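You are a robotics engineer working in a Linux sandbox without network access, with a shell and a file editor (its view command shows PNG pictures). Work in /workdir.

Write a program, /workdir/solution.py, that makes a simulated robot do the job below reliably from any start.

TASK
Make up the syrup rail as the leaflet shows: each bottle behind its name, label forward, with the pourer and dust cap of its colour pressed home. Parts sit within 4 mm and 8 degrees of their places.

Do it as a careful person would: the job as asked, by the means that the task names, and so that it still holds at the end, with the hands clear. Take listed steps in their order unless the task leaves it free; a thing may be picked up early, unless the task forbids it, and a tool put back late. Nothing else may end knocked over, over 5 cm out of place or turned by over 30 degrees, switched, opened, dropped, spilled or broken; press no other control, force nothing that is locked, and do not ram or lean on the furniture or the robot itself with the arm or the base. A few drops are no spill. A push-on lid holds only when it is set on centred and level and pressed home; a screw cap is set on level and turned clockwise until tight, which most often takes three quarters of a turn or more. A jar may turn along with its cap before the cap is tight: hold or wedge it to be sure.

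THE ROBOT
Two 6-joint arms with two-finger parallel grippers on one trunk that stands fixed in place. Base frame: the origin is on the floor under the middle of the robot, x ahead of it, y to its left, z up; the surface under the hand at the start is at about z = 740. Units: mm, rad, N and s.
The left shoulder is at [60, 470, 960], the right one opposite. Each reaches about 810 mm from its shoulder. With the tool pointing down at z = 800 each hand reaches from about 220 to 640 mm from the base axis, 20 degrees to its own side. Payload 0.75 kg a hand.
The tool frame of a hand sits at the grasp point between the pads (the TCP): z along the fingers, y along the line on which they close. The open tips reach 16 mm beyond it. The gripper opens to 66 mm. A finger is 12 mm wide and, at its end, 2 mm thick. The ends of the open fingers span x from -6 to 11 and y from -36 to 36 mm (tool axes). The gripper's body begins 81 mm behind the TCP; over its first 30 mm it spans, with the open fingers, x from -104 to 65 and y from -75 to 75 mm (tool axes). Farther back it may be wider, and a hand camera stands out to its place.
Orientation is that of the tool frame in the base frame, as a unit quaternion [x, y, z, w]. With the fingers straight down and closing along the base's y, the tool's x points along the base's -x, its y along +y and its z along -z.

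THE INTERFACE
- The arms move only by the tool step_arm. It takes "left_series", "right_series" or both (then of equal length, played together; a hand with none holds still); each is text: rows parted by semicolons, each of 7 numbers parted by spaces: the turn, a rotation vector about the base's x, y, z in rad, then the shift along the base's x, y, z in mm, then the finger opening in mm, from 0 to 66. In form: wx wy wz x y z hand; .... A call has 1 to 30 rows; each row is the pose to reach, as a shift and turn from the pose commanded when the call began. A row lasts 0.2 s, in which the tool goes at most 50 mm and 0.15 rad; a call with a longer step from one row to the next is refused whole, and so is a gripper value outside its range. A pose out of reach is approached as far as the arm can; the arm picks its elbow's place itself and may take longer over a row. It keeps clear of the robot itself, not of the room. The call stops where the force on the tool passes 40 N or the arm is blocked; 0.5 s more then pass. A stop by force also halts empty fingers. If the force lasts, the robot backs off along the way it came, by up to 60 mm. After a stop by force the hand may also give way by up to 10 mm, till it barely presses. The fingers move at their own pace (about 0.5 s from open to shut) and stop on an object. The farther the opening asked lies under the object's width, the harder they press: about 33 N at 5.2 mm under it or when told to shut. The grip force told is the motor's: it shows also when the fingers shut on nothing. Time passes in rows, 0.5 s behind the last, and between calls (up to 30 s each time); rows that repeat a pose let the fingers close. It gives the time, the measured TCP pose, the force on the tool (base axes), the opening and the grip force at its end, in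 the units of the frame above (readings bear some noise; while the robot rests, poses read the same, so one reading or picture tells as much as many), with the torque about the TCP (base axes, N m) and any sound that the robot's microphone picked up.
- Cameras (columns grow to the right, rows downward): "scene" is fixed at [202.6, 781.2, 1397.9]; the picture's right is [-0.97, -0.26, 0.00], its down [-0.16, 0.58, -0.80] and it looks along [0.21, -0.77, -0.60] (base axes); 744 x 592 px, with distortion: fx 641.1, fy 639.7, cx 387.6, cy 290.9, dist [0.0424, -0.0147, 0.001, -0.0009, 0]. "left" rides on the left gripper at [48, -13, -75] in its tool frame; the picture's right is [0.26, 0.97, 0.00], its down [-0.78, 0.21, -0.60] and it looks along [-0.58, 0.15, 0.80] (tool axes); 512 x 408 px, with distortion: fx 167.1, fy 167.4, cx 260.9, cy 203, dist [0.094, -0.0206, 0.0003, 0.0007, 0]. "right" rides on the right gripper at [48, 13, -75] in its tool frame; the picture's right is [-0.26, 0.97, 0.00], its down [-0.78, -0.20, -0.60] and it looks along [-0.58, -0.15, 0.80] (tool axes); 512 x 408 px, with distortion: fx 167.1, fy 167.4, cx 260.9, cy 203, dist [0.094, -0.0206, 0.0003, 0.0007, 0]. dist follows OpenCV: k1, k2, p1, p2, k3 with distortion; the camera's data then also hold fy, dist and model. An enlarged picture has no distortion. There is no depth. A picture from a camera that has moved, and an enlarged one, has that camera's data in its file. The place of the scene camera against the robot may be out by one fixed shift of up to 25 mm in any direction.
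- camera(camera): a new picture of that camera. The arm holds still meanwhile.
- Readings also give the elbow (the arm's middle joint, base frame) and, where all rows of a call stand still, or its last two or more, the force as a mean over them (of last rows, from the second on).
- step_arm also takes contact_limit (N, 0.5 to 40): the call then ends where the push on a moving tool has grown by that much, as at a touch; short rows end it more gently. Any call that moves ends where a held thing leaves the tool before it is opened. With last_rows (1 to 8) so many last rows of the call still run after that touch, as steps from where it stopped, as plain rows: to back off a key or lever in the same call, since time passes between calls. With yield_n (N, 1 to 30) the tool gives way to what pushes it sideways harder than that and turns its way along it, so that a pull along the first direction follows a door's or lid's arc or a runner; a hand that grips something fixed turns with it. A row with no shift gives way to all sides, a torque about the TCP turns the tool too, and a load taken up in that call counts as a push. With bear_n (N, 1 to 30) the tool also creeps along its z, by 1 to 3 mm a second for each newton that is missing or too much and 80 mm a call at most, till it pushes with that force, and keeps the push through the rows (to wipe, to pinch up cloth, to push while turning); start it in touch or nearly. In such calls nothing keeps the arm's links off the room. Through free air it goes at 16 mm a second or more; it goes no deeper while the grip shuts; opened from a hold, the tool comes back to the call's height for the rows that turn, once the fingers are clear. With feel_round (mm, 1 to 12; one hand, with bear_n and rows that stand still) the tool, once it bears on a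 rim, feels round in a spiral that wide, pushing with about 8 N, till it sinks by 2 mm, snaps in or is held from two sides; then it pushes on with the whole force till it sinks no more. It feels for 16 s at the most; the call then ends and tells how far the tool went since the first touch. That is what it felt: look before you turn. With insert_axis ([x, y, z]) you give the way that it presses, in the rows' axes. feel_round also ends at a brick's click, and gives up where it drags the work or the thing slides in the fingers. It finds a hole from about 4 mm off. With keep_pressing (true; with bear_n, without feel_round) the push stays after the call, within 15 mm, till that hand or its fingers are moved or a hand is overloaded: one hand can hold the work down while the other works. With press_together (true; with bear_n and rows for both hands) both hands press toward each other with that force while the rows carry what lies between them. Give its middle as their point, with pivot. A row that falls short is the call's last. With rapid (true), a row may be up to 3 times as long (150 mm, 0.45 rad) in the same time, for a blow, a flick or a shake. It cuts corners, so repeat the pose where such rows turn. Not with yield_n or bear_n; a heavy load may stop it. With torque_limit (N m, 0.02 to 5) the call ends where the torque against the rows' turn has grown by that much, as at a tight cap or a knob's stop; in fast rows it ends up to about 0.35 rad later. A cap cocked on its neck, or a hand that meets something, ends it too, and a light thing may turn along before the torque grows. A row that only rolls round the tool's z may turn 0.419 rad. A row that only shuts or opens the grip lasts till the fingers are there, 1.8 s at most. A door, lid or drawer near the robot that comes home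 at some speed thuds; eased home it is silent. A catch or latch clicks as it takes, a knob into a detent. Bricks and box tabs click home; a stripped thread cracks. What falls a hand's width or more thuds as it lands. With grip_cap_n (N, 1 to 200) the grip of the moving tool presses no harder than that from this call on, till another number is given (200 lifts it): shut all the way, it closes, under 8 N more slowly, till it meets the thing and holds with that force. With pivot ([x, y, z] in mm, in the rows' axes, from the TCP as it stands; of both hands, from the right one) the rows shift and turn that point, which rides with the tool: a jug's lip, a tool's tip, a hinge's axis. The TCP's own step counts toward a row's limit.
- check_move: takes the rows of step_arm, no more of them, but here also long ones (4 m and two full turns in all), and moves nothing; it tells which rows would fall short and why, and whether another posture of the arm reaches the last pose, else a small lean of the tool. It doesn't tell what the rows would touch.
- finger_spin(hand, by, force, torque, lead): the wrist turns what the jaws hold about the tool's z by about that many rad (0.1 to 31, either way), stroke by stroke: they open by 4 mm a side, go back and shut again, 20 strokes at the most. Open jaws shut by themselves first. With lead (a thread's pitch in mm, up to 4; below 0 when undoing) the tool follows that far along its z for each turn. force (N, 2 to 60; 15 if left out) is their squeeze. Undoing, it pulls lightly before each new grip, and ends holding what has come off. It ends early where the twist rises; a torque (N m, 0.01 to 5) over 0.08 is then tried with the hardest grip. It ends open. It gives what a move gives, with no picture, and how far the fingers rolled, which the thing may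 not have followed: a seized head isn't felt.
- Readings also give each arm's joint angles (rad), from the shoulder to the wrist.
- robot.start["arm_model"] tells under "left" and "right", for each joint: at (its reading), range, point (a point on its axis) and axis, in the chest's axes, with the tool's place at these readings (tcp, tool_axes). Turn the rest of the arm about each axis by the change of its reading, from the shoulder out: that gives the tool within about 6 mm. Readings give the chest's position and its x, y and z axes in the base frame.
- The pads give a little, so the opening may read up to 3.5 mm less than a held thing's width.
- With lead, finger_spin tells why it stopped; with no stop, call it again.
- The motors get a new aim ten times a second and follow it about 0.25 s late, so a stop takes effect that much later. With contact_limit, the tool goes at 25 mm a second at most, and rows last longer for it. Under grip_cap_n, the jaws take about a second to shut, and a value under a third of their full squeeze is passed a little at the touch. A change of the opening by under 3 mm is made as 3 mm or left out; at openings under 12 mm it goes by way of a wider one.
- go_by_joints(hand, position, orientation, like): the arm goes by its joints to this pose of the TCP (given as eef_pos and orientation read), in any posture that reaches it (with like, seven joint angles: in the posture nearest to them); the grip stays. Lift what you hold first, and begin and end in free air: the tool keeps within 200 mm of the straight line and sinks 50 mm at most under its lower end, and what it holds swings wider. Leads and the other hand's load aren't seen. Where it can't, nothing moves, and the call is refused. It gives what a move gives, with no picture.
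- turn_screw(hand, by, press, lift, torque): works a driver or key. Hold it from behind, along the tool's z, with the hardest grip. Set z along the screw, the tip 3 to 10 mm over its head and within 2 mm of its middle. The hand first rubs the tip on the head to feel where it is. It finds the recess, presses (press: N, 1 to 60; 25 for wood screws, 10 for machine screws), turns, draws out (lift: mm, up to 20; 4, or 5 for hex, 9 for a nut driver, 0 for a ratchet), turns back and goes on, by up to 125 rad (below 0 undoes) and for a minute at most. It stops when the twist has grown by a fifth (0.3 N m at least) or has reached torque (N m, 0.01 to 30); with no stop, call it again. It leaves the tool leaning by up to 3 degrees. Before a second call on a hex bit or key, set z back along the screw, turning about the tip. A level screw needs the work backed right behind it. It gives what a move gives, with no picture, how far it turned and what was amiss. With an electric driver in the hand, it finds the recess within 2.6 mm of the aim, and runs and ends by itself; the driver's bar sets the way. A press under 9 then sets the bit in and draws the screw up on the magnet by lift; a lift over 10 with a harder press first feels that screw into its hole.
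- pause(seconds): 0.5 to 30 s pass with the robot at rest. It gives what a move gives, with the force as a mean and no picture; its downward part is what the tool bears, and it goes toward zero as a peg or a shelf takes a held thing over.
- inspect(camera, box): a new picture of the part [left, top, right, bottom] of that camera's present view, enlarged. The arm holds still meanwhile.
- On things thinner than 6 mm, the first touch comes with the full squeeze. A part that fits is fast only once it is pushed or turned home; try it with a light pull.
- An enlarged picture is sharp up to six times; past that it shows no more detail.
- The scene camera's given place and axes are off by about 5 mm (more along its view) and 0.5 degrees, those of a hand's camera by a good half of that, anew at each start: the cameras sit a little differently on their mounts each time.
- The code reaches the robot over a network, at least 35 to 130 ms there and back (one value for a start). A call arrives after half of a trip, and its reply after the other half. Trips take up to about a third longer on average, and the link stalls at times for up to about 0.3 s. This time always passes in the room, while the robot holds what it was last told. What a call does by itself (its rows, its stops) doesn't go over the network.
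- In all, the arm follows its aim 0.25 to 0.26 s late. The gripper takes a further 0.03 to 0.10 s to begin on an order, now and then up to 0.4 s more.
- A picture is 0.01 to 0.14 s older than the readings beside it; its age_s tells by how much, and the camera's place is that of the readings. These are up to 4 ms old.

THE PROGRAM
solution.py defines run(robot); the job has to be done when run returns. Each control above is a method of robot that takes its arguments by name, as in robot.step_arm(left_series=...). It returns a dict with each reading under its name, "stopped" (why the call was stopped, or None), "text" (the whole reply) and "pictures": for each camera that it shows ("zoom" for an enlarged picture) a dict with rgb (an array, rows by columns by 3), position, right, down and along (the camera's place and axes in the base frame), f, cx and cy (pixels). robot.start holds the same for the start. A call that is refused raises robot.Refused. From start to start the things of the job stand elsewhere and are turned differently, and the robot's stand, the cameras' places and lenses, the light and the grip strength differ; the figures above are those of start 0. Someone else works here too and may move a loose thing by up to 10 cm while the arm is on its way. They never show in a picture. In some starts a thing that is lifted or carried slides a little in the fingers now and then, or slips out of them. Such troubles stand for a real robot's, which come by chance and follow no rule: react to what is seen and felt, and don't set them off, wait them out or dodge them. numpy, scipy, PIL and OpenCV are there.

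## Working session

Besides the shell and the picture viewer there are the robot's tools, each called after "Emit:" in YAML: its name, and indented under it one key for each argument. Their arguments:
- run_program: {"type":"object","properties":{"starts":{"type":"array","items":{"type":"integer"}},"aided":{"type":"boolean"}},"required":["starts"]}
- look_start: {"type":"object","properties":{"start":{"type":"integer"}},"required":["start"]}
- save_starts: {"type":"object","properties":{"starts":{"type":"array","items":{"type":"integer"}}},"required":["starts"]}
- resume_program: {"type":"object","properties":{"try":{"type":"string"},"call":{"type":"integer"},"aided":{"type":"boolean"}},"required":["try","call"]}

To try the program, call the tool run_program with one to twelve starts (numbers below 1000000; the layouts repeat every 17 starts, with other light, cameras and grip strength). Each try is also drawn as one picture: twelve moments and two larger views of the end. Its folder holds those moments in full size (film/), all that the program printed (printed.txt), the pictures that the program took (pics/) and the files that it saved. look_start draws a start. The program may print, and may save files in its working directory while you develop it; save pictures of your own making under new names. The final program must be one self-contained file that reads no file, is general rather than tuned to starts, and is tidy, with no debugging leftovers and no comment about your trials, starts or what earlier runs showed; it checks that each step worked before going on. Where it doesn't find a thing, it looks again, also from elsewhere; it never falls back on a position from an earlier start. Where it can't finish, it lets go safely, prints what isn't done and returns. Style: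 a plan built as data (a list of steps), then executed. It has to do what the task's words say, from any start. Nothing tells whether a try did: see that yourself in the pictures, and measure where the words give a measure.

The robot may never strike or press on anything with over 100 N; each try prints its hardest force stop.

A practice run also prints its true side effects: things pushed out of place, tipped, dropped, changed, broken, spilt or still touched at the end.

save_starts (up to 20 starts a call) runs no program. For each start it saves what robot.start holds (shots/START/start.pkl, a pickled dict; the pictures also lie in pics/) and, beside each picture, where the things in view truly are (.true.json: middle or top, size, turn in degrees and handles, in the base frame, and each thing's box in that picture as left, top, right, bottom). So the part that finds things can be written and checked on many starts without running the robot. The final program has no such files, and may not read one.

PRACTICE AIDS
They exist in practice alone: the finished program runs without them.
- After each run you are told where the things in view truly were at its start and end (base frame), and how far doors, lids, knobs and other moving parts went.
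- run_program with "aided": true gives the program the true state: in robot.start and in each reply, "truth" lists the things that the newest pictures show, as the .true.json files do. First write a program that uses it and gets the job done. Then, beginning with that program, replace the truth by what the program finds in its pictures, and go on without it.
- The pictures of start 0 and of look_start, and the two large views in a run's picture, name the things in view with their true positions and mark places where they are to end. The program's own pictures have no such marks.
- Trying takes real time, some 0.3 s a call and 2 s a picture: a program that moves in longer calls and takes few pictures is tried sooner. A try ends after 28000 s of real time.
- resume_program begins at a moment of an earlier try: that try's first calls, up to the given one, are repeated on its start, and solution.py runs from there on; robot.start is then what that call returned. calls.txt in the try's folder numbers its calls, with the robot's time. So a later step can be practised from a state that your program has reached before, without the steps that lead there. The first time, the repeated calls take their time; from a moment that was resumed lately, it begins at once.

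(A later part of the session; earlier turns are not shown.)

```bash
cd /workdir; cat > solution.py <<'E'
import numpy as np, cv2
def run(robot):
    def z(name, box):
        r=robot.inspect(camera='scene', box=box)
        p=r['pictures']['zoom']
        print(name,{k:(v.shape if k=='rgb' else v) for k,v in p.items()})
        cv2.imwrite(f'z_{name}.png',p['rgb'][:,:,::-1])
        return r
    r=z('leaf',[420,120,660,400])
    print(r['text']); print(r.keys())
    z('leafa',[470,120,590,260])
    z('leafb',[425,190,565,350])
    z('pour',[265,300,385,420])
    z('rail',[315,250,495,400])
    z('bot',[410,340,620,480])
E
```

```text
(no output)
```

Emit:
run_program:
  starts: [1]

```text
start 1: the program ran to its end; ended at 1 s after 6 calls; force stops 0; side effects: none; picture: runs/002_start1/film.png
truly, at the start (base frame, mm): bottle rail middle [572.0, -42.0, 756.0], turned -76.0 degrees; mint bottle middle [664.0, -422.0, 810.0], turned -43.0 degrees; honey bottle middle [693.0, 209.0, 810.0], turned -144.0 degrees; berry bottle middle [529.0, -309.0, 810.0], turned -129.0 degrees; violet bottle middle [582.0, 288.0, 810.0], turned -111.0 degrees; orgeat bottle middle [575.0, 205.0, 810.0], turned -91.0 degrees; green pourer middle [407.0, -295.0, 779.0], turned -90.0 degrees; green dust cap middle [517.0, 198.0, 756.0], turned -67.0 degrees; yellow pourer middle [404.0, -69.0, 753.0], turned -132.0 degrees; yellow dust cap middle [470.0, 307.0, 756.0], turned -63.0 degrees; red pourer middle [407.0, -345.0, 779.0], turned -90.0 degrees; red dust cap middle [380.0, 12.0, 748.0], turned -156.0 degrees; purple pourer middle [406.0, -195.0, 779.0], turned -90.0 degrees; purple dust cap middle [446.0, 239.0, 756.0], turned -89.0 degrees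; blue pourer middle [407.0, -245.0, 779.0], turned -90.0 degrees; blue dust cap middle [436.0, 110.0, 756.0], turned -111.0 degrees
truly, at the end (base frame, mm): bottle rail middle [572.0, -42.0, 756.0], turned -76.0 degrees; mint bottle middle [664.0, -422.0, 810.0], turned -43.0 degrees; honey bottle middle [693.0, 209.0, 810.0], turned -144.0 degrees; berry bottle middle [529.0, -309.0, 810.0], turned -129.0 degrees; violet bottle middle [582.0, 288.0, 810.0], turned -111.0 degrees; orgeat bottle middle [575.0, 205.0, 810.0], turned -91.0 degrees; green pourer middle [407.0, -295.0, 779.0], turned -90.0 degrees; green dust cap middle [517.0, 198.0, 756.0], turned -67.0 degrees; yellow pourer middle [404.0, -69.0, 753.0], turned -132.0 degrees; yellow dust cap middle [470.0, 307.0, 756.0], turned -63.0 degrees; red pourer middle [407.0, -345.0, 779.0], turned -90.0 degrees; red dust cap middle [380.0, 12.0, 748.0], turned -156.0 degrees; purple pourer middle [406.0, -195.0, 779.0], turned -90.0 degrees; purple dust cap middle [446.0, 239.0, 756.0], turned -89.0 degrees; blue pourer middle [407.0, -245.0, 779.0], turned -90.0 degrees; blue dust cap middle [436.0, 110.0, 756.0], turned -111.0 degrees
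leaf {'position': array([  112.8, -1086.9,  1552.9]), 'right': array([ 0.9262, -0.3771,  0.    ]), 'down': array([-0.2048, -0.5032, -0.8396]), 'along': array([ 0.3166,  0.7776, -0.5433]), 'f': 1693.2, 'cx': 52.3, 'cy': 360.0, 'age_s': 0.046, 'rgb': (590, 744, 3)}
2.11 times; it has an f, cx and cy of its own
dict_keys(['stopped', 'text', '2.11 times; it has an f, cx and cy of its own', 'pictures'])
leafa {'position': array([  112.8, -1086.9,  1552.9]), 'right': array([ 0.9262, -0.3771,  0.    ]), 'down': array([-0.2048, -0.5032, -0.8396]), 'along': array([ 0.3166,  0.7776, -0.5433]), 'f': 3388.4, 'cx': -227.1, 'cy': 720.3, 'age_s': 0.049, 'rgb': (590, 744, 3)}
leafb {'position': array([  112.8, -1086.9,  1552.9]), 'right': array([ 0.9262, -0.3771,  0.    ]), 'down': array([-0.2048, -0.5032, -0.8396]), 'along': array([ 0.3166,  0.7776, -0.5433]), 'f': 2960.0, 'cx': -22.9, 'cy': 372.0, 'age_s': 0.032, 'rgb': (590, 744, 3)}
pour {'position': array([  112.8, -1086.9,  1552.9]), 'right': array([ 0.9262, -0.3771,  0.    ]), 'down': array([-0.2048, -0.5032, -0.8396]), 'along': array([ 0.3166,  0.7776, -0.5433]), 'f': 3953.5, 'cx': 679.1, 'cy': -44.8, 'age_s': 0.048, 'rgb': (590, 744, 3)}
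rail {'position': array([  112.8, -1086.9,  1552.9]), 'right': array([ 0.9262, -0.3771,  0.    ]), 'down': array([-0.2048, -0.5032, -0.8396]), 'along': array([ 0.3166,  0.7776, -0.5433]), 'f': 3160.6, 'cx': 303.4, 'cy': 160.8, 'age_s': 0.041, 'rgb': (590, 744, 3)}
bot {'position': array([  112.8, -1086.9,  1552.9]), 'right': array([ 0.9262, -0.3771,  0.    ]), 'down': array([-0.2048, -0.5032, -0.8396]), 'along': array([ 0.3166,  0.7776, -0.5433]), 'f': 2858.9, 'cx': -79.8, 'cy': -128.0, 'age_s': 0.057, 'rgb': (590, 744, 3)}
```

```bash
cd /workdir; ls -R runs/002_start1 | head -50; cat runs/002_start1/calls.txt; cd runs/002_start1; python3 -c "
import cv2,numpy as np
a=[cv2.imread(f'z_{n}.png') for n in ['leafa','leafb','pour','rail']]
cv2.imwrite('/workdir/tmp/a.png',np.vstack([np.hstack(a[:2]),np.hstack(a[2:])]))"
```

```text
runs/002_start1:
calls.txt
film
film.png
pics
printed.txt
solution.py
z_bot.png
z_leaf.png
z_leafa.png
z_leafb.png
z_pour.png
z_rail.png

runs/002_start1/film:
00_0s.png
01_0s.png
02_0s.png
03_0s.png
04_0s.png
05_0s.png
06_1s.png
07_1s.png
08_1s.png
09_1s.png
10_1s.png
11_1s.png

runs/002_start1/pics:
000_left.json
000_left.png
000_right.json
000_right.png
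000_scene.json
000_scene.png
001_zoom.json
001_zoom.png
002_zoom.json
002_zoom.png
003_zoom.json
003_zoom.png
004_zoom.json
004_zoom.png
005_zoom.json
005_zoom.png
006_zoom.json
006_zoom.png
1 0.1 s inspect
2 0.3 s inspect
3 0.4 s inspect
4 0.6 s inspect
5 0.7 s inspect
6 0.9 s inspect
```

View /workdir/tmp/a.png

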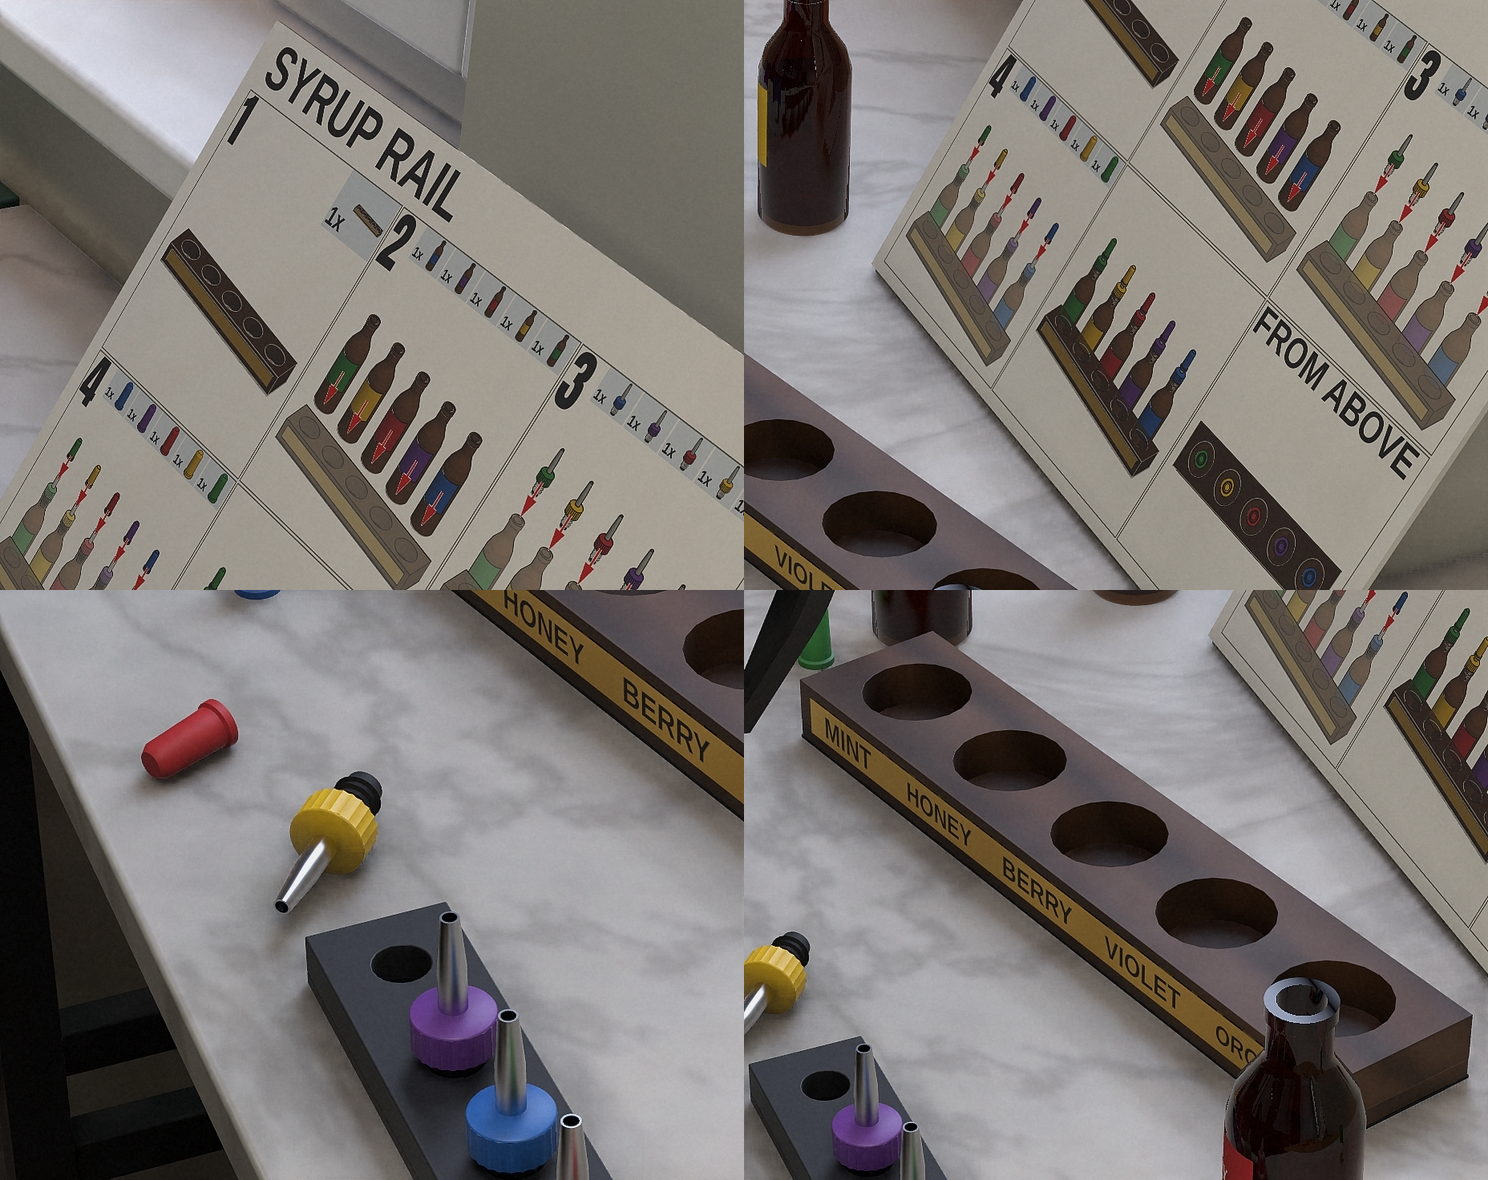

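```bash
cd /workdir; mkdir -p dev; cat > dev/kin.py <<'E'
import numpy as np
from scipy.spatial.transform import Rotation as Rot
UP=np.array([0,0,1.])
SH={'left':np.array([60,470,960.]),'right':np.array([60,-470,960.])}
SG={'left':-1.,'right':1.}
def rx(a): c,s=np.cos(a),np.sin(a); return np.array([[1,0,0],[0,c,-s],[0,s,c]])
def ry(a): c,s=np.cos(a),np.sin(a); return np.array([[c,0,s],[0,1,0],[-s,0,c]])
def rz(a): c,s=np.cos(a),np.sin(a); return np.array([[c,-s,0],[s,c,0],[0,0,1]])
TOOL=np.array([[0,0,1.],[0,1,0],[-1,0,0]])
def fk(h,q,full=False):
    g=SG[h]; q0,q1,q3,q4,q5,q6=q
    R0=rz(g*q0); R1=R0@ry(q1); e=SH[h]+R1@[59.55,0,300]
    R3=R1@ry(q3-np.pi/2); w=e+R3@[300,0,0]
    R4=R3@rx(g*q4); R5=R4@ry(q5); R6=R5@rx(g*q6)
    p=w+R6@[199.9,0,0]
    if full: return p,R6@TOOL,dict(e=e,w=w,ax=[g*UP,R0[:,1],R0[:,1],g*R3[:,0],R4[:,1],g*R5[:,0]],pt=[SH[h],SH[h],e,w,w,w])
    return p,R6@TOOL
def toolR(yaw,tilt):
    return rz(yaw)@ry(np.pi/2-tilt)@TOOL
def q6(r,h):
    q=r[h+'_joint angles']; return np.array([q[0],q[1],q[3],q[4],q[5],q[6]])
def pose(r,h): return np.array(r[h+'_eef_pos'],float),Rot.from_quat(r[h+'_orientation']).as_matrix()
E
cat > tmp/t.py <<'E'
import sys; sys.path.insert(0,'dev')
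from kin import *
import pickle
for s in range(4):
    d=pickle.load(open(f'shots/{s}/start.pkl','rb'))
    for h in SH:
        p,R=fk(h,q6(d,h)); p2,R2=pose(d,h)
        c=d['pictures'][h]
        C=np.array([c['right'],c['down'],c['along']]).T
        print(np.round(p-p2,1),np.round(np.degrees(Rot.from_matrix(R@R2.T).as_rotvec()),2), np.round(R2.T@(c['position']-p2),1), np.round(R2.T@C,3).T.tolist(),c['f'],c['fy'],c['cx'],c['cy'],c['dist'])
E
python3 tmp/t.py
cat > dev/e1.py <<'E'
import time, pickle, cv2
def run(robot):
    st={'r':robot.start}; log=[]
    def move(h,p,R,gap=66,hold=1):
        p0,R0=pose(st['r'],h); d=p-p0; w=Rot.from_matrix(R@R0.T).as_rotvec()
        n=int(max(1,np.ceil(np.linalg.norm(d)/40),np.ceil(np.linalg.norm(w)/.13)))
        rows=[np.r_[w*k/n,d*k/n,gap] for k in list(range(1,n+1))+[n]*hold]
        t=time.time()
        r=robot.step_arm(**{h+'_series':';'.join(' '.join(f'{v:.4f}' for v in x) for x in rows)})
        st['r']=r
        p1,R1=pose(r,h)
        print(h,'err',np.round(p1-p,1),np.round(np.degrees(Rot.from_matrix(R1@R.T).as_rotvec()),2),r['stopped'],r[h+'_force'],list(r.get('pictures',{})),round(time.time()-t,2),r['time'])
        return r
    def pic(h,name):
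        r=robot.camera(camera=h); p=r['pictures'][h]
        log.append((name,h,p,{k:v for k,v in st['r'].items() if k!='pictures'}))
    for h,p,yaw,tilt in [('left',[420,150,950],-.6,.5),('left',[480,100,900],-.6,.8),('right',[380,-200,900],.6,.2),('right',[407,-195,840],.6,.5)]:
        for k in range(4): r=move(h,np.array(p,float),toolR(yaw,tilt))
        pic(h,'a')
    print(r['text'])
    for g in [40,27,18,0]:
        r=move('right',np.array(p,float),toolR(yaw,tilt),g,3); pic('right','g%d'%g); print(r['right_finger_gap'])
    r=robot.inspect(camera='right',box=[150,100,370,300])
    log.append(('z','right',r['pictures']['zoom'],None))
    r=robot.inspect(camera='scene',box=[200,150,420,400])
    log.append(('z','scene',r['pictures']['zoom'],None))
    pickle.dump(log,open('log.pkl','wb'))
E
cat dev/kin.py dev/e1.py > solution.py
```

```text
[-0.3  0.  -0.2] [0.07 0.08 0.  ] [ 48.3 -12.7 -75. ] [[0.256, 0.967, 0.0], [-0.775, 0.205, -0.598], [-0.578, 0.153, 0.801]] 167.1 167.4 260.9 203.0 [ 0.094  -0.0206  0.0003  0.0007  0.    ]
[ 0.  -0.5 -0.4] [-0.18 -0.01  0.  ] [ 48.5  13.2 -75.5] [[-0.257, 0.967, 0.002], [-0.774, -0.205, -0.599], [-0.579, -0.155, 0.8]] 167.1 167.4 260.9 203.0 [ 0.094  -0.0206  0.0003  0.0007  0.    ]
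[-0.1 -0.1  0.4] [-0.13  0.02 -0.11] [ 48.4 -12.7 -75.1] [[0.255, 0.967, 0.002], [-0.776, 0.206, -0.596], [-0.577, 0.151, 0.803]] 167.1 167.4 260.9 203.0 [ 0.094  -0.0206  0.0003  0.0007  0.    ]
[-0.5 -0.3  0.2] [-0.   -0.05  0.  ] [ 48.8  12.6 -75.3] [[-0.257, 0.967, 0.001], [-0.775, -0.205, -0.598], [-0.577, -0.155, 0.802]] 167.1 167.4 260.9 203.0 [ 0.094  -0.0206  0.0003  0.0007  0.    ]
[ 0.2 -0.3 -0.2] [-0.1  -0.04 -0.01] [ 48.3 -12.9 -75.2] [[0.255, 0.967, 0.0], [-0.777, 0.205, -0.596], [-0.576, 0.152, 0.803]] 167.1 167.4 260.9 203.0 [ 0.094  -0.0206  0.0003  0.0007  0.    ]
[-0.4 -0.3  0. ] [-0.08  0.18 -0.  ] [ 48.1  12.3 -75.8] [[-0.257, 0.967, 0.002], [-0.777, -0.205, -0.595], [-0.575, -0.154, 0.804]] 167.1 167.4 260.9 203.0 [ 0.094  -0.0206  0.0003  0.0007  0.    ]
[-0.2 -0.  -0. ] [0.07 0.18 0.06] [ 47.9 -12.8 -75.3] [[0.257, 0.967, -0.0], [-0.776, 0.206, -0.596], [-0.576, 0.153, 0.803]] 167.1 167.4 260.9 203.0 [ 0.094  -0.0206  0.0003  0.0007  0.    ]
[-0.2  0.3  0.6] [-0.01  0.06 -0.  ] [ 48.4  12.8 -75.7] [[-0.257, 0.966, 0.003], [-0.776, -0.204, -0.596], [-0.576, -0.156, 0.803]] 167.1 167.4 260.9 203.0 [ 0.094  -0.0206  0.0003  0.0007  0.    ]
```

Emit:
run_program:
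  starts: [1]

```text
start 1: the program ran to its end; ended at 27 s after 30 calls; force stops 0; side effects: none; picture: runs/003_start1/film.png
truly, at the start (base frame, mm): bottle rail middle [572.0, -42.0, 756.0], turned -76.0 degrees; mint bottle middle [664.0, -422.0, 810.0], turned -43.0 degrees; honey bottle middle [693.0, 209.0, 810.0], turned -144.0 degrees; berry bottle middle [529.0, -309.0, 810.0], turned -129.0 degrees; violet bottle middle [582.0, 288.0, 810.0], turned -111.0 degrees; orgeat bottle middle [575.0, 205.0, 810.0], turned -91.0 degrees; green pourer middle [407.0, -295.0, 779.0], turned -90.0 degrees; green dust cap middle [517.0, 198.0, 756.0], turned -67.0 degrees; yellow pourer middle [404.0, -69.0, 753.0], turned -132.0 degrees; yellow dust cap middle [470.0, 307.0, 756.0], turned -63.0 degrees; red pourer middle [407.0, -345.0, 779.0], turned -90.0 degrees; red dust cap middle [380.0, 12.0, 748.0], turned -156.0 degrees; purple pourer middle [406.0, -195.0, 779.0], turned -90.0 degrees; purple dust cap middle [446.0, 239.0, 756.0], turned -89.0 degrees; blue pourer middle [407.0, -245.0, 779.0], turned -90.0 degrees; blue dust cap middle [436.0, 110.0, 756.0], turned -111.0 degrees
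truly, at the end (base frame, mm): bottle rail middle [572.0, -42.0, 756.0], turned -76.0 degrees; mint bottle middle [664.0, -422.0, 810.0], turned -43.0 degrees; honey bottle middle [693.0, 209.0, 810.0], turned -144.0 degrees; berry bottle middle [529.0, -309.0, 810.0], turned -129.0 degrees; violet bottle middle [582.0, 288.0, 810.0], turned -111.0 degrees; orgeat bottle middle [575.0, 205.0, 810.0], turned -91.0 degrees; green pourer middle [407.0, -295.0, 779.0], turned -90.0 degrees; green dust cap middle [517.0, 198.0, 756.0], turned -67.0 degrees; yellow pourer middle [404.0, -69.0, 753.0], turned -132.0 degrees; yellow dust cap middle [470.0, 307.0, 756.0], turned -63.0 degrees; red pourer middle [407.0, -345.0, 779.0], turned -90.0 degrees; red dust cap middle [380.0, 12.0, 748.0], turned -156.0 degrees; purple pourer middle [406.0, -195.0, 779.0], turned -90.0 degrees; purple dust cap middle [446.0, 239.0, 756.0], turned -89.0 degrees; blue pourer middle [407.0, -245.0, 779.0], turned -90.0 degrees; blue dust cap middle [436.0, 110.0, 756.0], turned -111.0 degrees
left err [-3.1 -0.3 -8.9] [ 0.45  1.72 -0.6 ] None [9.4, -10.4, -0.7] [] 1.03 2.2
left err [ 0.1 -0.5 -0.4] [-0.25  0.22 -0.18] None [9.4, -7.9, -0.8] [] 0.48 3.2
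left err [1.4 1.2 0.2] [-0.13 -0.14  0.38] None [8.7, -6.6, -1.6] [] 0.47 4.3
left err [0.6 1.4 0.1] [ 0.26 -0.03 -0.  ] None [4.6, -3.9, -4.5] [] 0.47 5.3
left err [-2.   6.7 10.7] [-0.37 -0.68  0.07] None [-6.2, 7.2, 3.8] [] 0.64 6.9
left err [ 0.3 -0.9  0.2] [-0.17 -0.21 -0.02] None [-7.8, 9.0, 2.2] [] 0.46 7.9
left err [ 0.5 -1.2  0.4] [-0.28 -0.18 -0.07] None [-7.1, 7.5, 1.0] [] 0.44 9.0
left err [-0.6 -0.8 -0.3] [ 0.18  0.06 -0.05] None [-6.7, 8.5, 0.7] [] 0.45 10.0
right err [-1.  -0.3  6.5] [ 0.79 -0.3  -0.3 ] None [1.9, 2.3, 5.4] [] 0.8 12.0
right err [-1.9 -1.3 -1.8] [0.01 0.53 0.01] None [-3.5, -2.5, 2.9] [] 0.77 13.0
right err [-0.4 -2.5 -3.4] [-0.46  0.37  0.44] None [-8.0, -6.5, -0.6] [] 0.47 14.1
right err [ 0.4 -1.  -1.8] [-0.24  0.21 -0.03] None [-6.6, -7.2, -1.9] [] 0.48 15.1
right err [2.2 6.  3.4] [ 0.74 -1.    0.21] None [3.1, 2.3, 5.5] [] 0.67 16.7
right err [-0.2 -0.3 -0.6] [ 0.15 -0.02 -0.13] None [0.0, 0.9, 0.7] [] 0.47 17.7
right err [-1.6 -2.9 -2.5] [-0.44  0.64 -0.08] None [-3.8, -3.3, -0.3] [] 0.72 18.7
right err [-0.6 -2.5 -2. ] [-0.44  0.29 -0.14] None [1.0, 0.4, 1.1] [] 0.45 19.8
time: 19.8
left_eef_pos: [479.9, 97.7, 900.2]
left_orientation: [0.273, 0.88, -0.114, 0.372]
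left_force: [-4.6, 5.6, 1.0]
left_ft_torque: [-0.1, -0.1, -0.12]
left_finger_gap: 66.0
left_gripper_force: 0.0
left_joint angles: [0.768, 0.408, 0.0, 1.773, -0.625, 0.208, 0.73]
left_elbow: [185.0, 348.8, 1212.0]
right_eef_pos: [406.4, -197.5, 838.0]
right_orientation: [-0.286, 0.927, 0.07, 0.233]
right_force: [1.0, 0.4, 1.1]
right_ft_torque: [-0.22, 0.26, -0.08]
right_finger_gap: 66.0
right_gripper_force: 0.0
right_joint angles: [0.688, 0.281, 0.0, 2.101, -0.166, 0.276, 0.237]
right_elbow: [167.9, -381.0, 1231.9]
right joints allow a turn about the tool's z of: [2.793, -3.316]
chest position: [-0.0, -0.2, 960.0]
chest axes: [[1.0, 0.0, 0.0], [0.0, 1.0, 0.0], [0.0, 0.0, 1.0]]
right err [-0.4 -0.5 -1.2] [-0.05  0.15 -0.04] None [-2.3, -2.3, 0.9] [] 0.65 21.3
40.1
right err [-0.4  0.1 -0.9] [0.04 0.04 0.22] None [-5.2, -3.6, -1.0] [] 0.64 22.9
26.9
right err [ 0.5  0.1 -0.2] [-0.   -0.1   0.08] None [-1.0, -1.8, -1.7] [] 0.66 24.5
18.0
right err [-0.1  0.8 -0.1] [ 0.22  0.12 -0.1 ] None [-3.1, -2.8, -3.3] [] 0.68 26.1
0.0
```

```bash
cd /workdir; python3 -c "
import cv2,numpy as np,pickle
L=pickle.load(open('runs/003_start1/log.pkl','rb'))
a=[cv2.resize(l[2]['rgb'][:,:,::-1],(512,408),interpolation=cv2.INTER_AREA) for l in L]
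print([l[2]['rgb'].shape for l in L])
a=[a[i] for i in [0,1,2,3,5,7]]
cv2.imwrite('/workdir/tmp/a.png',np.vstack([np.hstack(a[:3]),np.hstack(a[3:])]))
cv2.imwrite('/workdir/tmp/b.png',np.hstack([L[-1][2]['rgb'][:,:,::-1],cv2.copyMakeBorder(L[-2][2]['rgb'][:,:,::-1],0,590-L[-2][2]['rgb'].shape[0],0,0,0)]))
print({k:v for k,v in L[-2][2].items() if k!='rgb'})
"
```

```text
[(408, 512, 3), (408, 512, 3), (408, 512, 3), (408, 512, 3), (408, 512, 3), (408, 512, 3), (408, 512, 3), (408, 512, 3), (410, 512, 3), (590, 744, 3)]
{'position': array([ 335.3, -228. ,  883.2]), 'right': array([-0.3602,  0.9243,  0.1258]), 'down': array([0.4438, 0.0512, 0.8947]), 'along': array([ 0.8205,  0.3781, -0.4286]), 'f': 352.9, 'cx': 257.9, 'cy': 210.6, 'age_s': 0.024}
```

View /workdir/tmp/a.png

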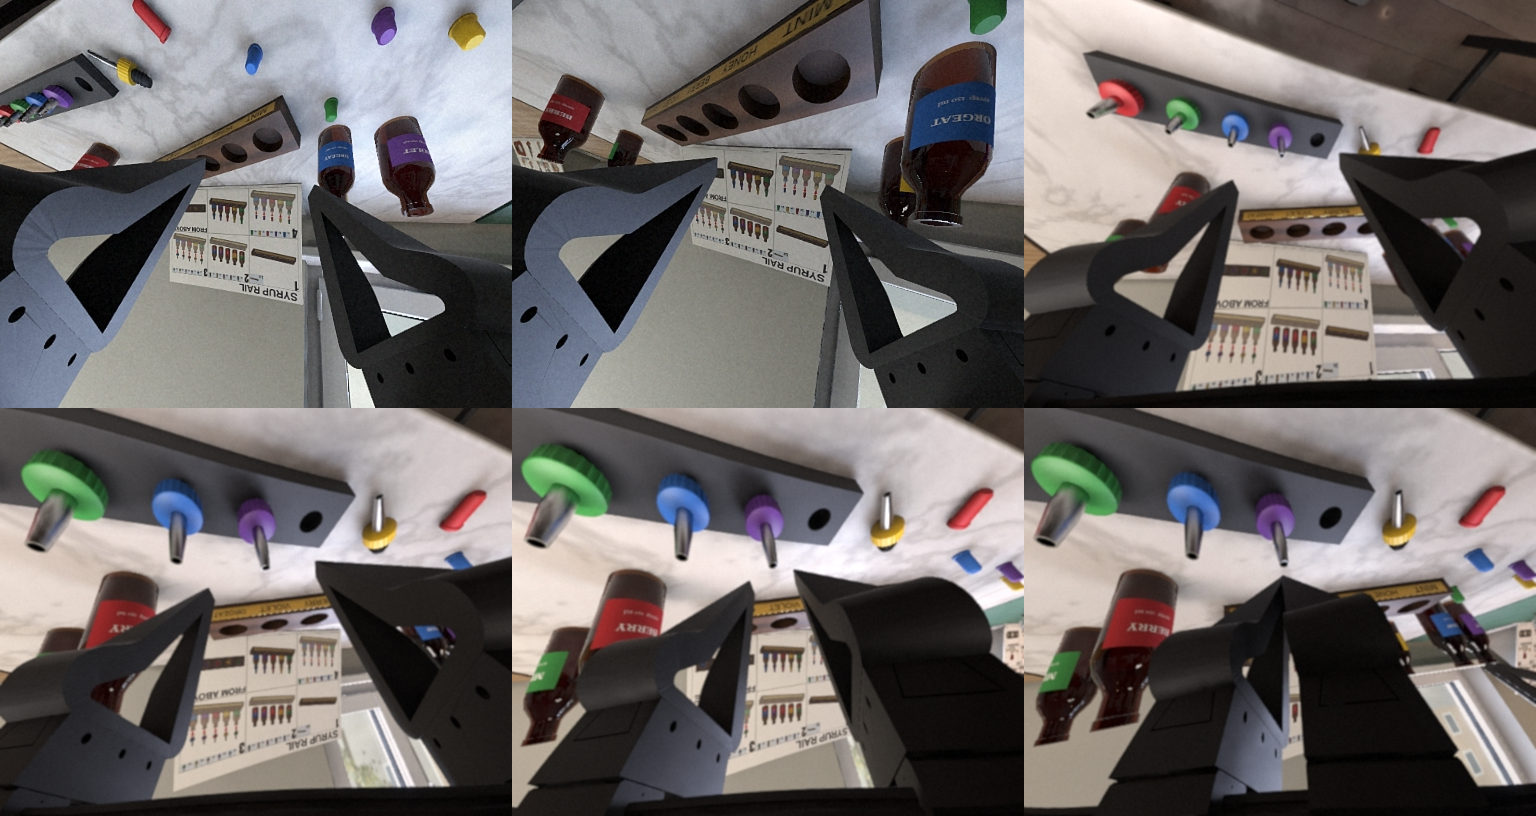

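View /workdir/tmp/b.png

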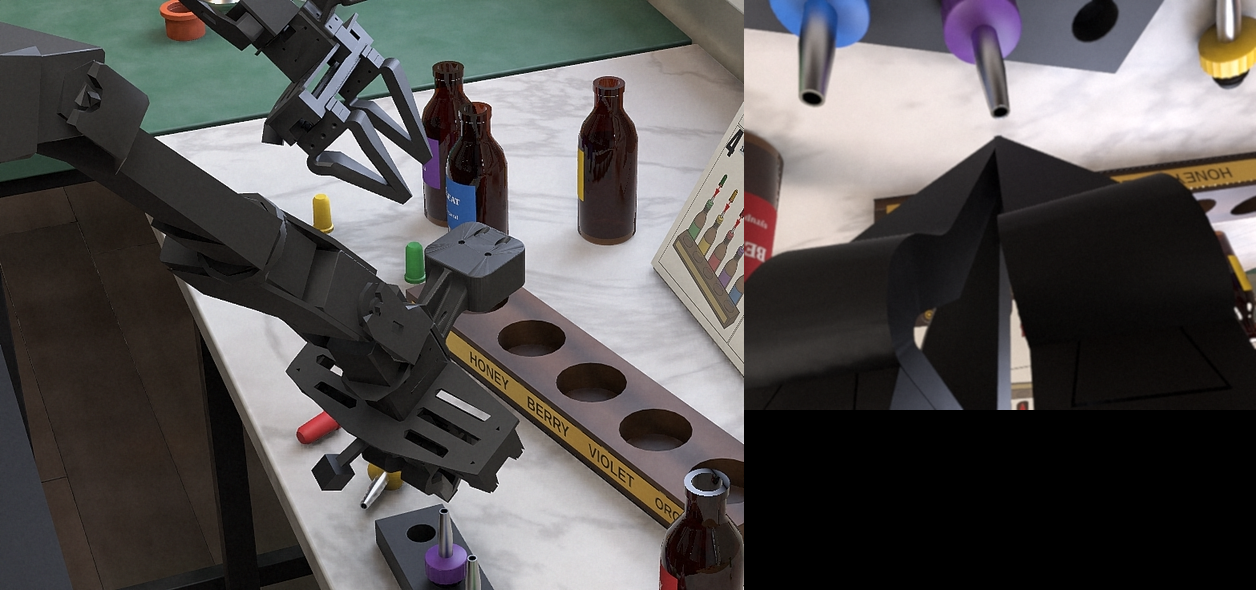

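```bash
cd /workdir; cat > dev/cam.py <<'E'
import cv2
class Cam:
    def __init__(s,p):
        s.rgb=p['rgb']; s.p=np.array(p['position'],float)
        U,_,V=np.linalg.svd(np.array([p['right'],p['down'],p['along']],float).T); s.R=U@V
        s.f=np.array([p['f'],p.get('fy',p['f'])]); s.c=np.array([p['cx'],p['cy']])
        s.d=np.array(p['dist'],float) if 'dist' in p else None
    def proj(s,X):
        Y=(np.asarray(X,float)-s.p)@s.R
        z=np.maximum(Y[...,2],1e-3); x=Y[...,0]/z; y=Y[...,1]/z
        if s.d is not None:
            k1,k2,p1,p2,k3=s.d; r2=np.minimum(x*x+y*y,3.6); g=1+r2*(k1+r2*(k2+r2*k3))
            x,y=x*g+2*p1*x*y+p2*(r2+2*x*x),y*g+p1*(r2+2*y*y)+2*p2*x*y
        return np.stack([x,y],-1)*s.f+s.c
    def ray(s,uv):
        n=(np.asarray(uv,float)-s.c)/s.f; x,y=n[...,0],n[...,1]
        if s.d is not None:
            k1,k2,p1,p2,k3=s.d
            for _ in range(12):
                r2=np.minimum(x*x+y*y,3.6); g=1+r2*(k1+r2*(k2+r2*k3))
                x,y=(n[...,0]-2*p1*x*y-p2*(r2+2*x*x))/g,(n[...,1]-p1*(r2+2*y*y)-2*p2*x*y)/g
        d=np.stack([x,y,np.ones_like(x)],-1)@s.R.T
        return d/np.linalg.norm(d,axis=-1,keepdims=True)
    def on(s,uv,z):
        d=s.ray(uv); return s.p+d*((z-s.p[2])/d[...,2])[...,None]
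    def sample(s,X):
        uv=s.proj(X).astype(np.float32)
        return cv2.remap(s.rgb,uv[...,0],uv[...,1],cv2.INTER_LINEAR)
E
cat > dev/ebase.py <<'E'
import time, pickle, cv2
class B:
    def __init__(s,robot):
        s.robot=robot; s.r=robot.start; s.log=[]; s.T={}; s.tr(s.r)
    def tr(s,r):
        t=r.get('truth')
        if t is None: return
        if isinstance(t,dict): t=t.get('things',t)
        for x in t: s.T[x['name']]=x
    def move(s,h,p,R,gap=66,hold=1,it=1,v=False,**kw):
        p=np.array(p,float)
        for _ in range(it):
            p0,R0=pose(s.r,h); d=p-p0; w=Rot.from_matrix(R@R0.T).as_rotvec()
            n=int(max(1,np.ceil(np.linalg.norm(d)/40),np.ceil(np.linalg.norm(w)/.13)))
            rows=[np.r_[w*k/n,d*k/n,gap] for k in list(range(1,n+1))+[n]*hold]
            r=s.r=s.robot.step_arm(**{h+'_series':';'.join(' '.join(f'{v:.4f}' for v in x) for x in rows)},**kw)
            p1,R1=pose(r,h)
            if v or r['stopped']: print(h,'err',np.round(p1-p,1),np.round(np.degrees(Rot.from_matrix(R1@R.T).as_rotvec()),2),r['stopped'],r[h+'_force'],r[h+'_finger_gap'],r['time'])
        return r
    def pic(s,h,name,box=None):
        r=s.robot.camera(camera=h) if box is None else s.robot.inspect(camera=h,box=[int(b) for b in box])
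        p=r['pictures'][h if box is None else 'zoom']; s.tr(r)
        s.log.append((name,h,p,{k:v for k,v in s.r.items() if k not in('pictures','arm_model')},dict(s.T)))
        return Cam(p)
    def save(s): pickle.dump(s.log,open('log.pkl','wb'))
E
cat > dev/e2.py <<'E'
def run(robot):
    b=B(robot); print(type(robot.start['truth']),str(robot.start['truth'])[:300])
    b.move('left',[300,400,1000],toolR(0,0.1)); b.move('right',[300,-450,1000],toolR(0,0.1))
    S=b.pic('scene','scene')
    def zs(name,X,r):
        u=S.proj(X); k=r*S.f[0]/np.linalg.norm(X-S.p); b.pic('scene',name,[u[0]-k,u[1]-k,u[0]+k,u[1]+k])
    c=np.array(b.T['bottle rail']['centre']); 
    zs('rail',c,190)
    for n in ['mint bottle','yellow pourer','red pourer','red dust cap','blue dust cap']:
        if n in b.T: zs(n,np.array(b.T[n]['centre']),90 if 'bot' in n else 55)
    # side views by the hand camera
    for h,n,z,back,tilt,k in [('right','mint bottle',885,25,.9,60),('right','red pourer',835,0,.6,50),('left','blue dust cap',775,22,.65,35),('left','red dust cap',775,10,.3,35)]:
        c=np.array(b.T[n]['centre']); d=c-SH[h]; yaw=np.arctan2(d[1],d[0]); p=c-back*np.array([np.cos(yaw),np.sin(yaw),0]); p[2]=z
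        b.move(h,[p[0],p[1],950],toolR(yaw,tilt)); b.move(h,p,toolR(yaw,tilt),it=2)
        C=b.pic(h,n+' w'); u=C.proj(c+([0,0,50] if 'bot' in n else 0)); b.pic(h,n+' z',[u[0]-k,u[1]-k,u[0]+k,u[1]+k])
        b.move(h,[p[0],p[1],950],toolR(yaw,tilt))
    b.save()
E
cat dev/kin.py dev/cam.py dev/ebase.py dev/e2.py > solution.py
```

```text
(no output)
```

Emit:
run_program:
  starts: [1]
  aided: true

```text
start 1: the program ran to its end; ended at 33 s after 33 calls; force stops 0; side effects: none; picture: runs/004_start1/film.png
truly, at the start (base frame, mm): bottle rail middle [572.0, -42.0, 756.0], turned -76.0 degrees; mint bottle middle [664.0, -422.0, 810.0], turned -43.0 degrees; honey bottle middle [693.0, 209.0, 810.0], turned -144.0 degrees; berry bottle middle [529.0, -309.0, 810.0], turned -129.0 degrees; violet bottle middle [582.0, 288.0, 810.0], turned -111.0 degrees; orgeat bottle middle [575.0, 205.0, 810.0], turned -91.0 degrees; green pourer middle [407.0, -295.0, 779.0], turned -90.0 degrees; green dust cap middle [517.0, 198.0, 756.0], turned -67.0 degrees; yellow pourer middle [404.0, -69.0, 753.0], turned -132.0 degrees; yellow dust cap middle [470.0, 307.0, 756.0], turned -63.0 degrees; red pourer middle [407.0, -345.0, 779.0], turned -90.0 degrees; red dust cap middle [380.0, 12.0, 748.0], turned -156.0 degrees; purple pourer middle [406.0, -195.0, 779.0], turned -90.0 degrees; purple dust cap middle [446.0, 239.0, 756.0], turned -89.0 degrees; blue pourer middle [407.0, -245.0, 779.0], turned -90.0 degrees; blue dust cap middle [436.0, 110.0, 756.0], turned -111.0 degrees
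truly, at the end (base frame, mm): bottle rail middle [572.0, -42.0, 756.0], turned -76.0 degrees; mint bottle middle [664.0, -422.0, 810.0], turned -43.0 degrees; honey bottle middle [693.0, 209.0, 810.0], turned -144.0 degrees; berry bottle middle [529.0, -309.0, 810.0], turned -129.0 degrees; violet bottle middle [582.0, 288.0, 810.0], turned -111.0 degrees; orgeat bottle middle [575.0, 205.0, 810.0], turned -91.0 degrees; green pourer middle [407.0, -295.0, 779.0], turned -90.0 degrees; yellow pourer middle [404.0, -69.0, 753.0], turned -132.0 degrees; red pourer middle [407.0, -345.0, 779.0], turned -90.0 degrees; red dust cap middle [380.0, 12.0, 748.0], turned -156.0 degrees; purple pourer middle [406.0, -195.0, 779.0], turned -90.0 degrees; blue pourer middle [407.0, -245.0, 779.0], turned -90.0 degrees; blue dust cap middle [436.0, 110.0, 756.0], turned -111.0 degrees; pourer block middle [407.0, -245.0, 749.0], turned -90.0 degrees; rail leaflet middle [792.0, -74.0, 873.0], turned -92.0 degrees
<class 'list'> [{'name': 'bottle rail', 'centre': [572.0, -42.0, 756.0], 'size': [380.0, 76.0, 32.0], 'yaw': -76.0, 'tilt': 0, 'foot_top_z': [740.0, 772.0]}, {'name': 'mint bottle', 'centre': [664.0, -422.0, 810.0], 'size': [50.0, 50.0, 140.0], 'yaw': -43.0, 'tilt': 0, 'foot_top_z': [740.0, 880.0]}, {'name': 'hone
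```

```bash
cd /workdir; cat > dev/view.py <<'E'
import sys,pickle,cv2,numpy as np
def grid(a,n,size=None,out='/workdir/tmp/a.png'):
    if size is None: size=(a[0].shape[1],a[0].shape[0])
    a=[cv2.resize(x,size,interpolation=cv2.INTER_AREA) if (x.shape[1],x.shape[0])!=tuple(size) else x for x in a]
    while len(a)%n: a.append(np.zeros_like(a[0]))
    cv2.imwrite(out,np.vstack([np.hstack(a[i:i+n]) for i in range(0,len(a),n)])[:,:,::-1])
E
python3 -c "
import sys;sys.path.insert(0,'dev')
from view import *
import glob
L=pickle.load(open(sorted(glob.glob('runs/*/log.pkl'))[-1],'rb'))
print([l[0] for l in L])
grid([l[2]['rgb'][::-1,::-1] if l[1]!='scene' else l[2]['rgb'] for l in L if l[0].endswith(' z') or l[0] in ('mint bottle','yellow pourer')],3,(512,408))
"
```

```text
['scene', 'rail', 'mint bottle', 'yellow pourer', 'red pourer', 'red dust cap', 'blue dust cap', 'mint bottle w', 'mint bottle z', 'red pourer w', 'red pourer z', 'blue dust cap w', 'blue dust cap z', 'red dust cap w', 'red dust cap z']
```

View /workdir/tmp/a.png

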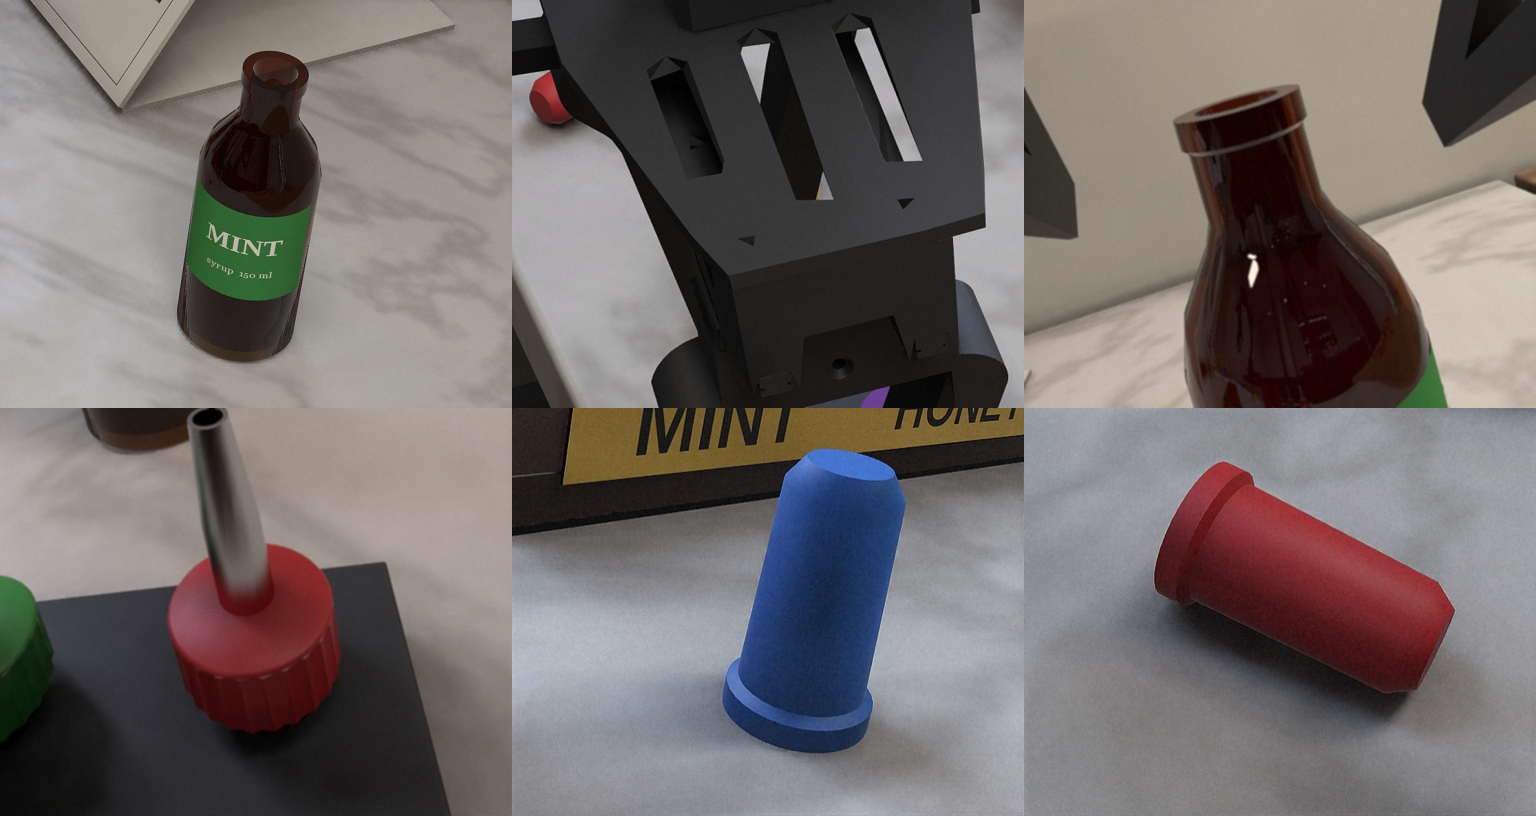

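```bash
cd /workdir; cat > dev/util.py <<'E'
import sys,json,pickle,glob
sys.path.insert(0,'/workdir/dev')
import numpy as np
exec(open('/workdir/dev/kin.py').read()); exec(open('/workdir/dev/cam.py').read())
from view import grid
np.set_printoptions(suppress=True,linewidth=170,precision=2)
def loadpic(f):
    d=json.load(open(f.replace('.png','.json'))); d['rgb']=cv2.imread(f)[:,:,::-1].copy(); return d
def lastlog(): return pickle.load(open(sorted(glob.glob('/workdir/runs/*/log.pkl'))[-1],'rb'))
E
cat > tmp/t.py <<'E'
exec(open('dev/util.py').read())
from scipy.optimize import least_squares
C=Cam(loadpic('runs/002_start1/pics/005_zoom.png'))
c=np.array([572,-42,772.]); R=rz(np.radians(-76))
# corners of top face, read from the picture
uv=np.array([[57,92],[189,41],[728,428]]); X=c+np.array([[-190,-38,0],[-190,38,0],[190,38,0]])@R.T
print(C.proj(X))
def f(x):
    C.p=p0+x; return np.r_[(C.proj(X)-uv).ravel(),x*.01]
p0=C.p.copy(); r=least_squares(f,np.zeros(3)); print(r.x,r.fun)
u,v=np.meshgrid(np.arange(-200,200,.25),np.arange(50,-50,-.25))
top=C.sample(c+np.stack([u,v,0*u],-1)@R.T)
u,v=np.meshgrid(np.arange(-200,200,.25),np.arange(5,-40,-.25))
fr=C.sample(c+np.stack([u,0*u-38,v],-1)@R.T)
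im=np.vstack([top,fr]); im=(255*(im/255)**.6).astype(np.uint8)
cv2.imwrite('tmp/a.png',im[:,:,::-1])
E
python3 tmp/t.py
```

```text
[[ 67.23  85.84]
 [199.83  37.37]
 [735.82 426.53]]
[ 5.29  1.54 -0.35] [ 0.58 -2.98  1.68 -0.64 -1.89  3.07  0.05  0.02 -0.  ]
```

View /workdir/tmp/a.png

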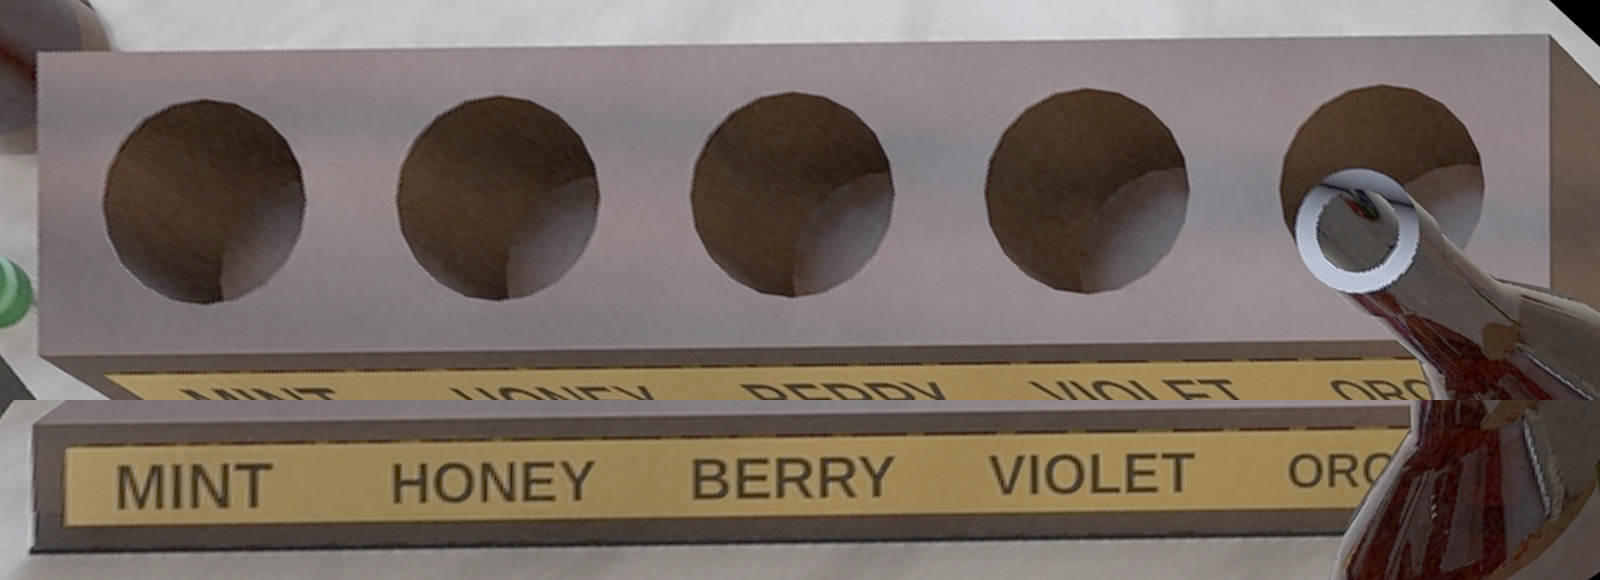

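```bash
cd /workdir; cat > dev/e3.py <<'E'
def run(robot):
    b=B(robot); h='left'; out=[]
    np.set_printoptions(suppress=True,linewidth=170,precision=1)
    p=np.array([500,60,950.]); R=toolR(-.7,.7)
    robot.go_by_joints(hand=h,position=list(p),orientation=list(Rot.from_matrix(R).as_quat()))
    def rep(tag,r):
        p1,R1=pose(r,h); out.append((tag,r['time'],p1,q6(r,h),r[h+'_force'])); print(tag,r['time'],p1-p,np.round(q6(r,h)*1000).astype(int),r[h+'_force'])
    def st(d,n=1):
        return robot.step_arm(left_series=';'.join(['0 0 0 %f %f %f 66'%tuple(d)]*n))
    for k in range(3): rep('pause1',robot.pause(seconds=1))
    for k in range(2): rep('pause5',robot.pause(seconds=5))
    for k in range(2): rep('zero',st([0,0,0]))
    for k in range(6): rep('y+1',st([0,1,0]))
    for k in range(8): rep('y-1',st([0,-1,0]))
    rep('pause5',robot.pause(seconds=5))
    for k in range(6): rep('z+2',st([0,0,2]))
    for k in range(8): rep('z-2',st([0,0,-2]))
    rep('z+30',st([0,0,30]))
    for k in range(3): rep('pause1',robot.pause(seconds=1))
    rep('pause5',robot.pause(seconds=5))
    rep('z-30',st([0,0,-30]))
    for k in range(3): rep('pause1',robot.pause(seconds=1))
    rep('pause5',robot.pause(seconds=5))
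E
cat dev/kin.py dev/cam.py dev/ebase.py dev/e3.py > solution.py
```

```text
(no output)
```

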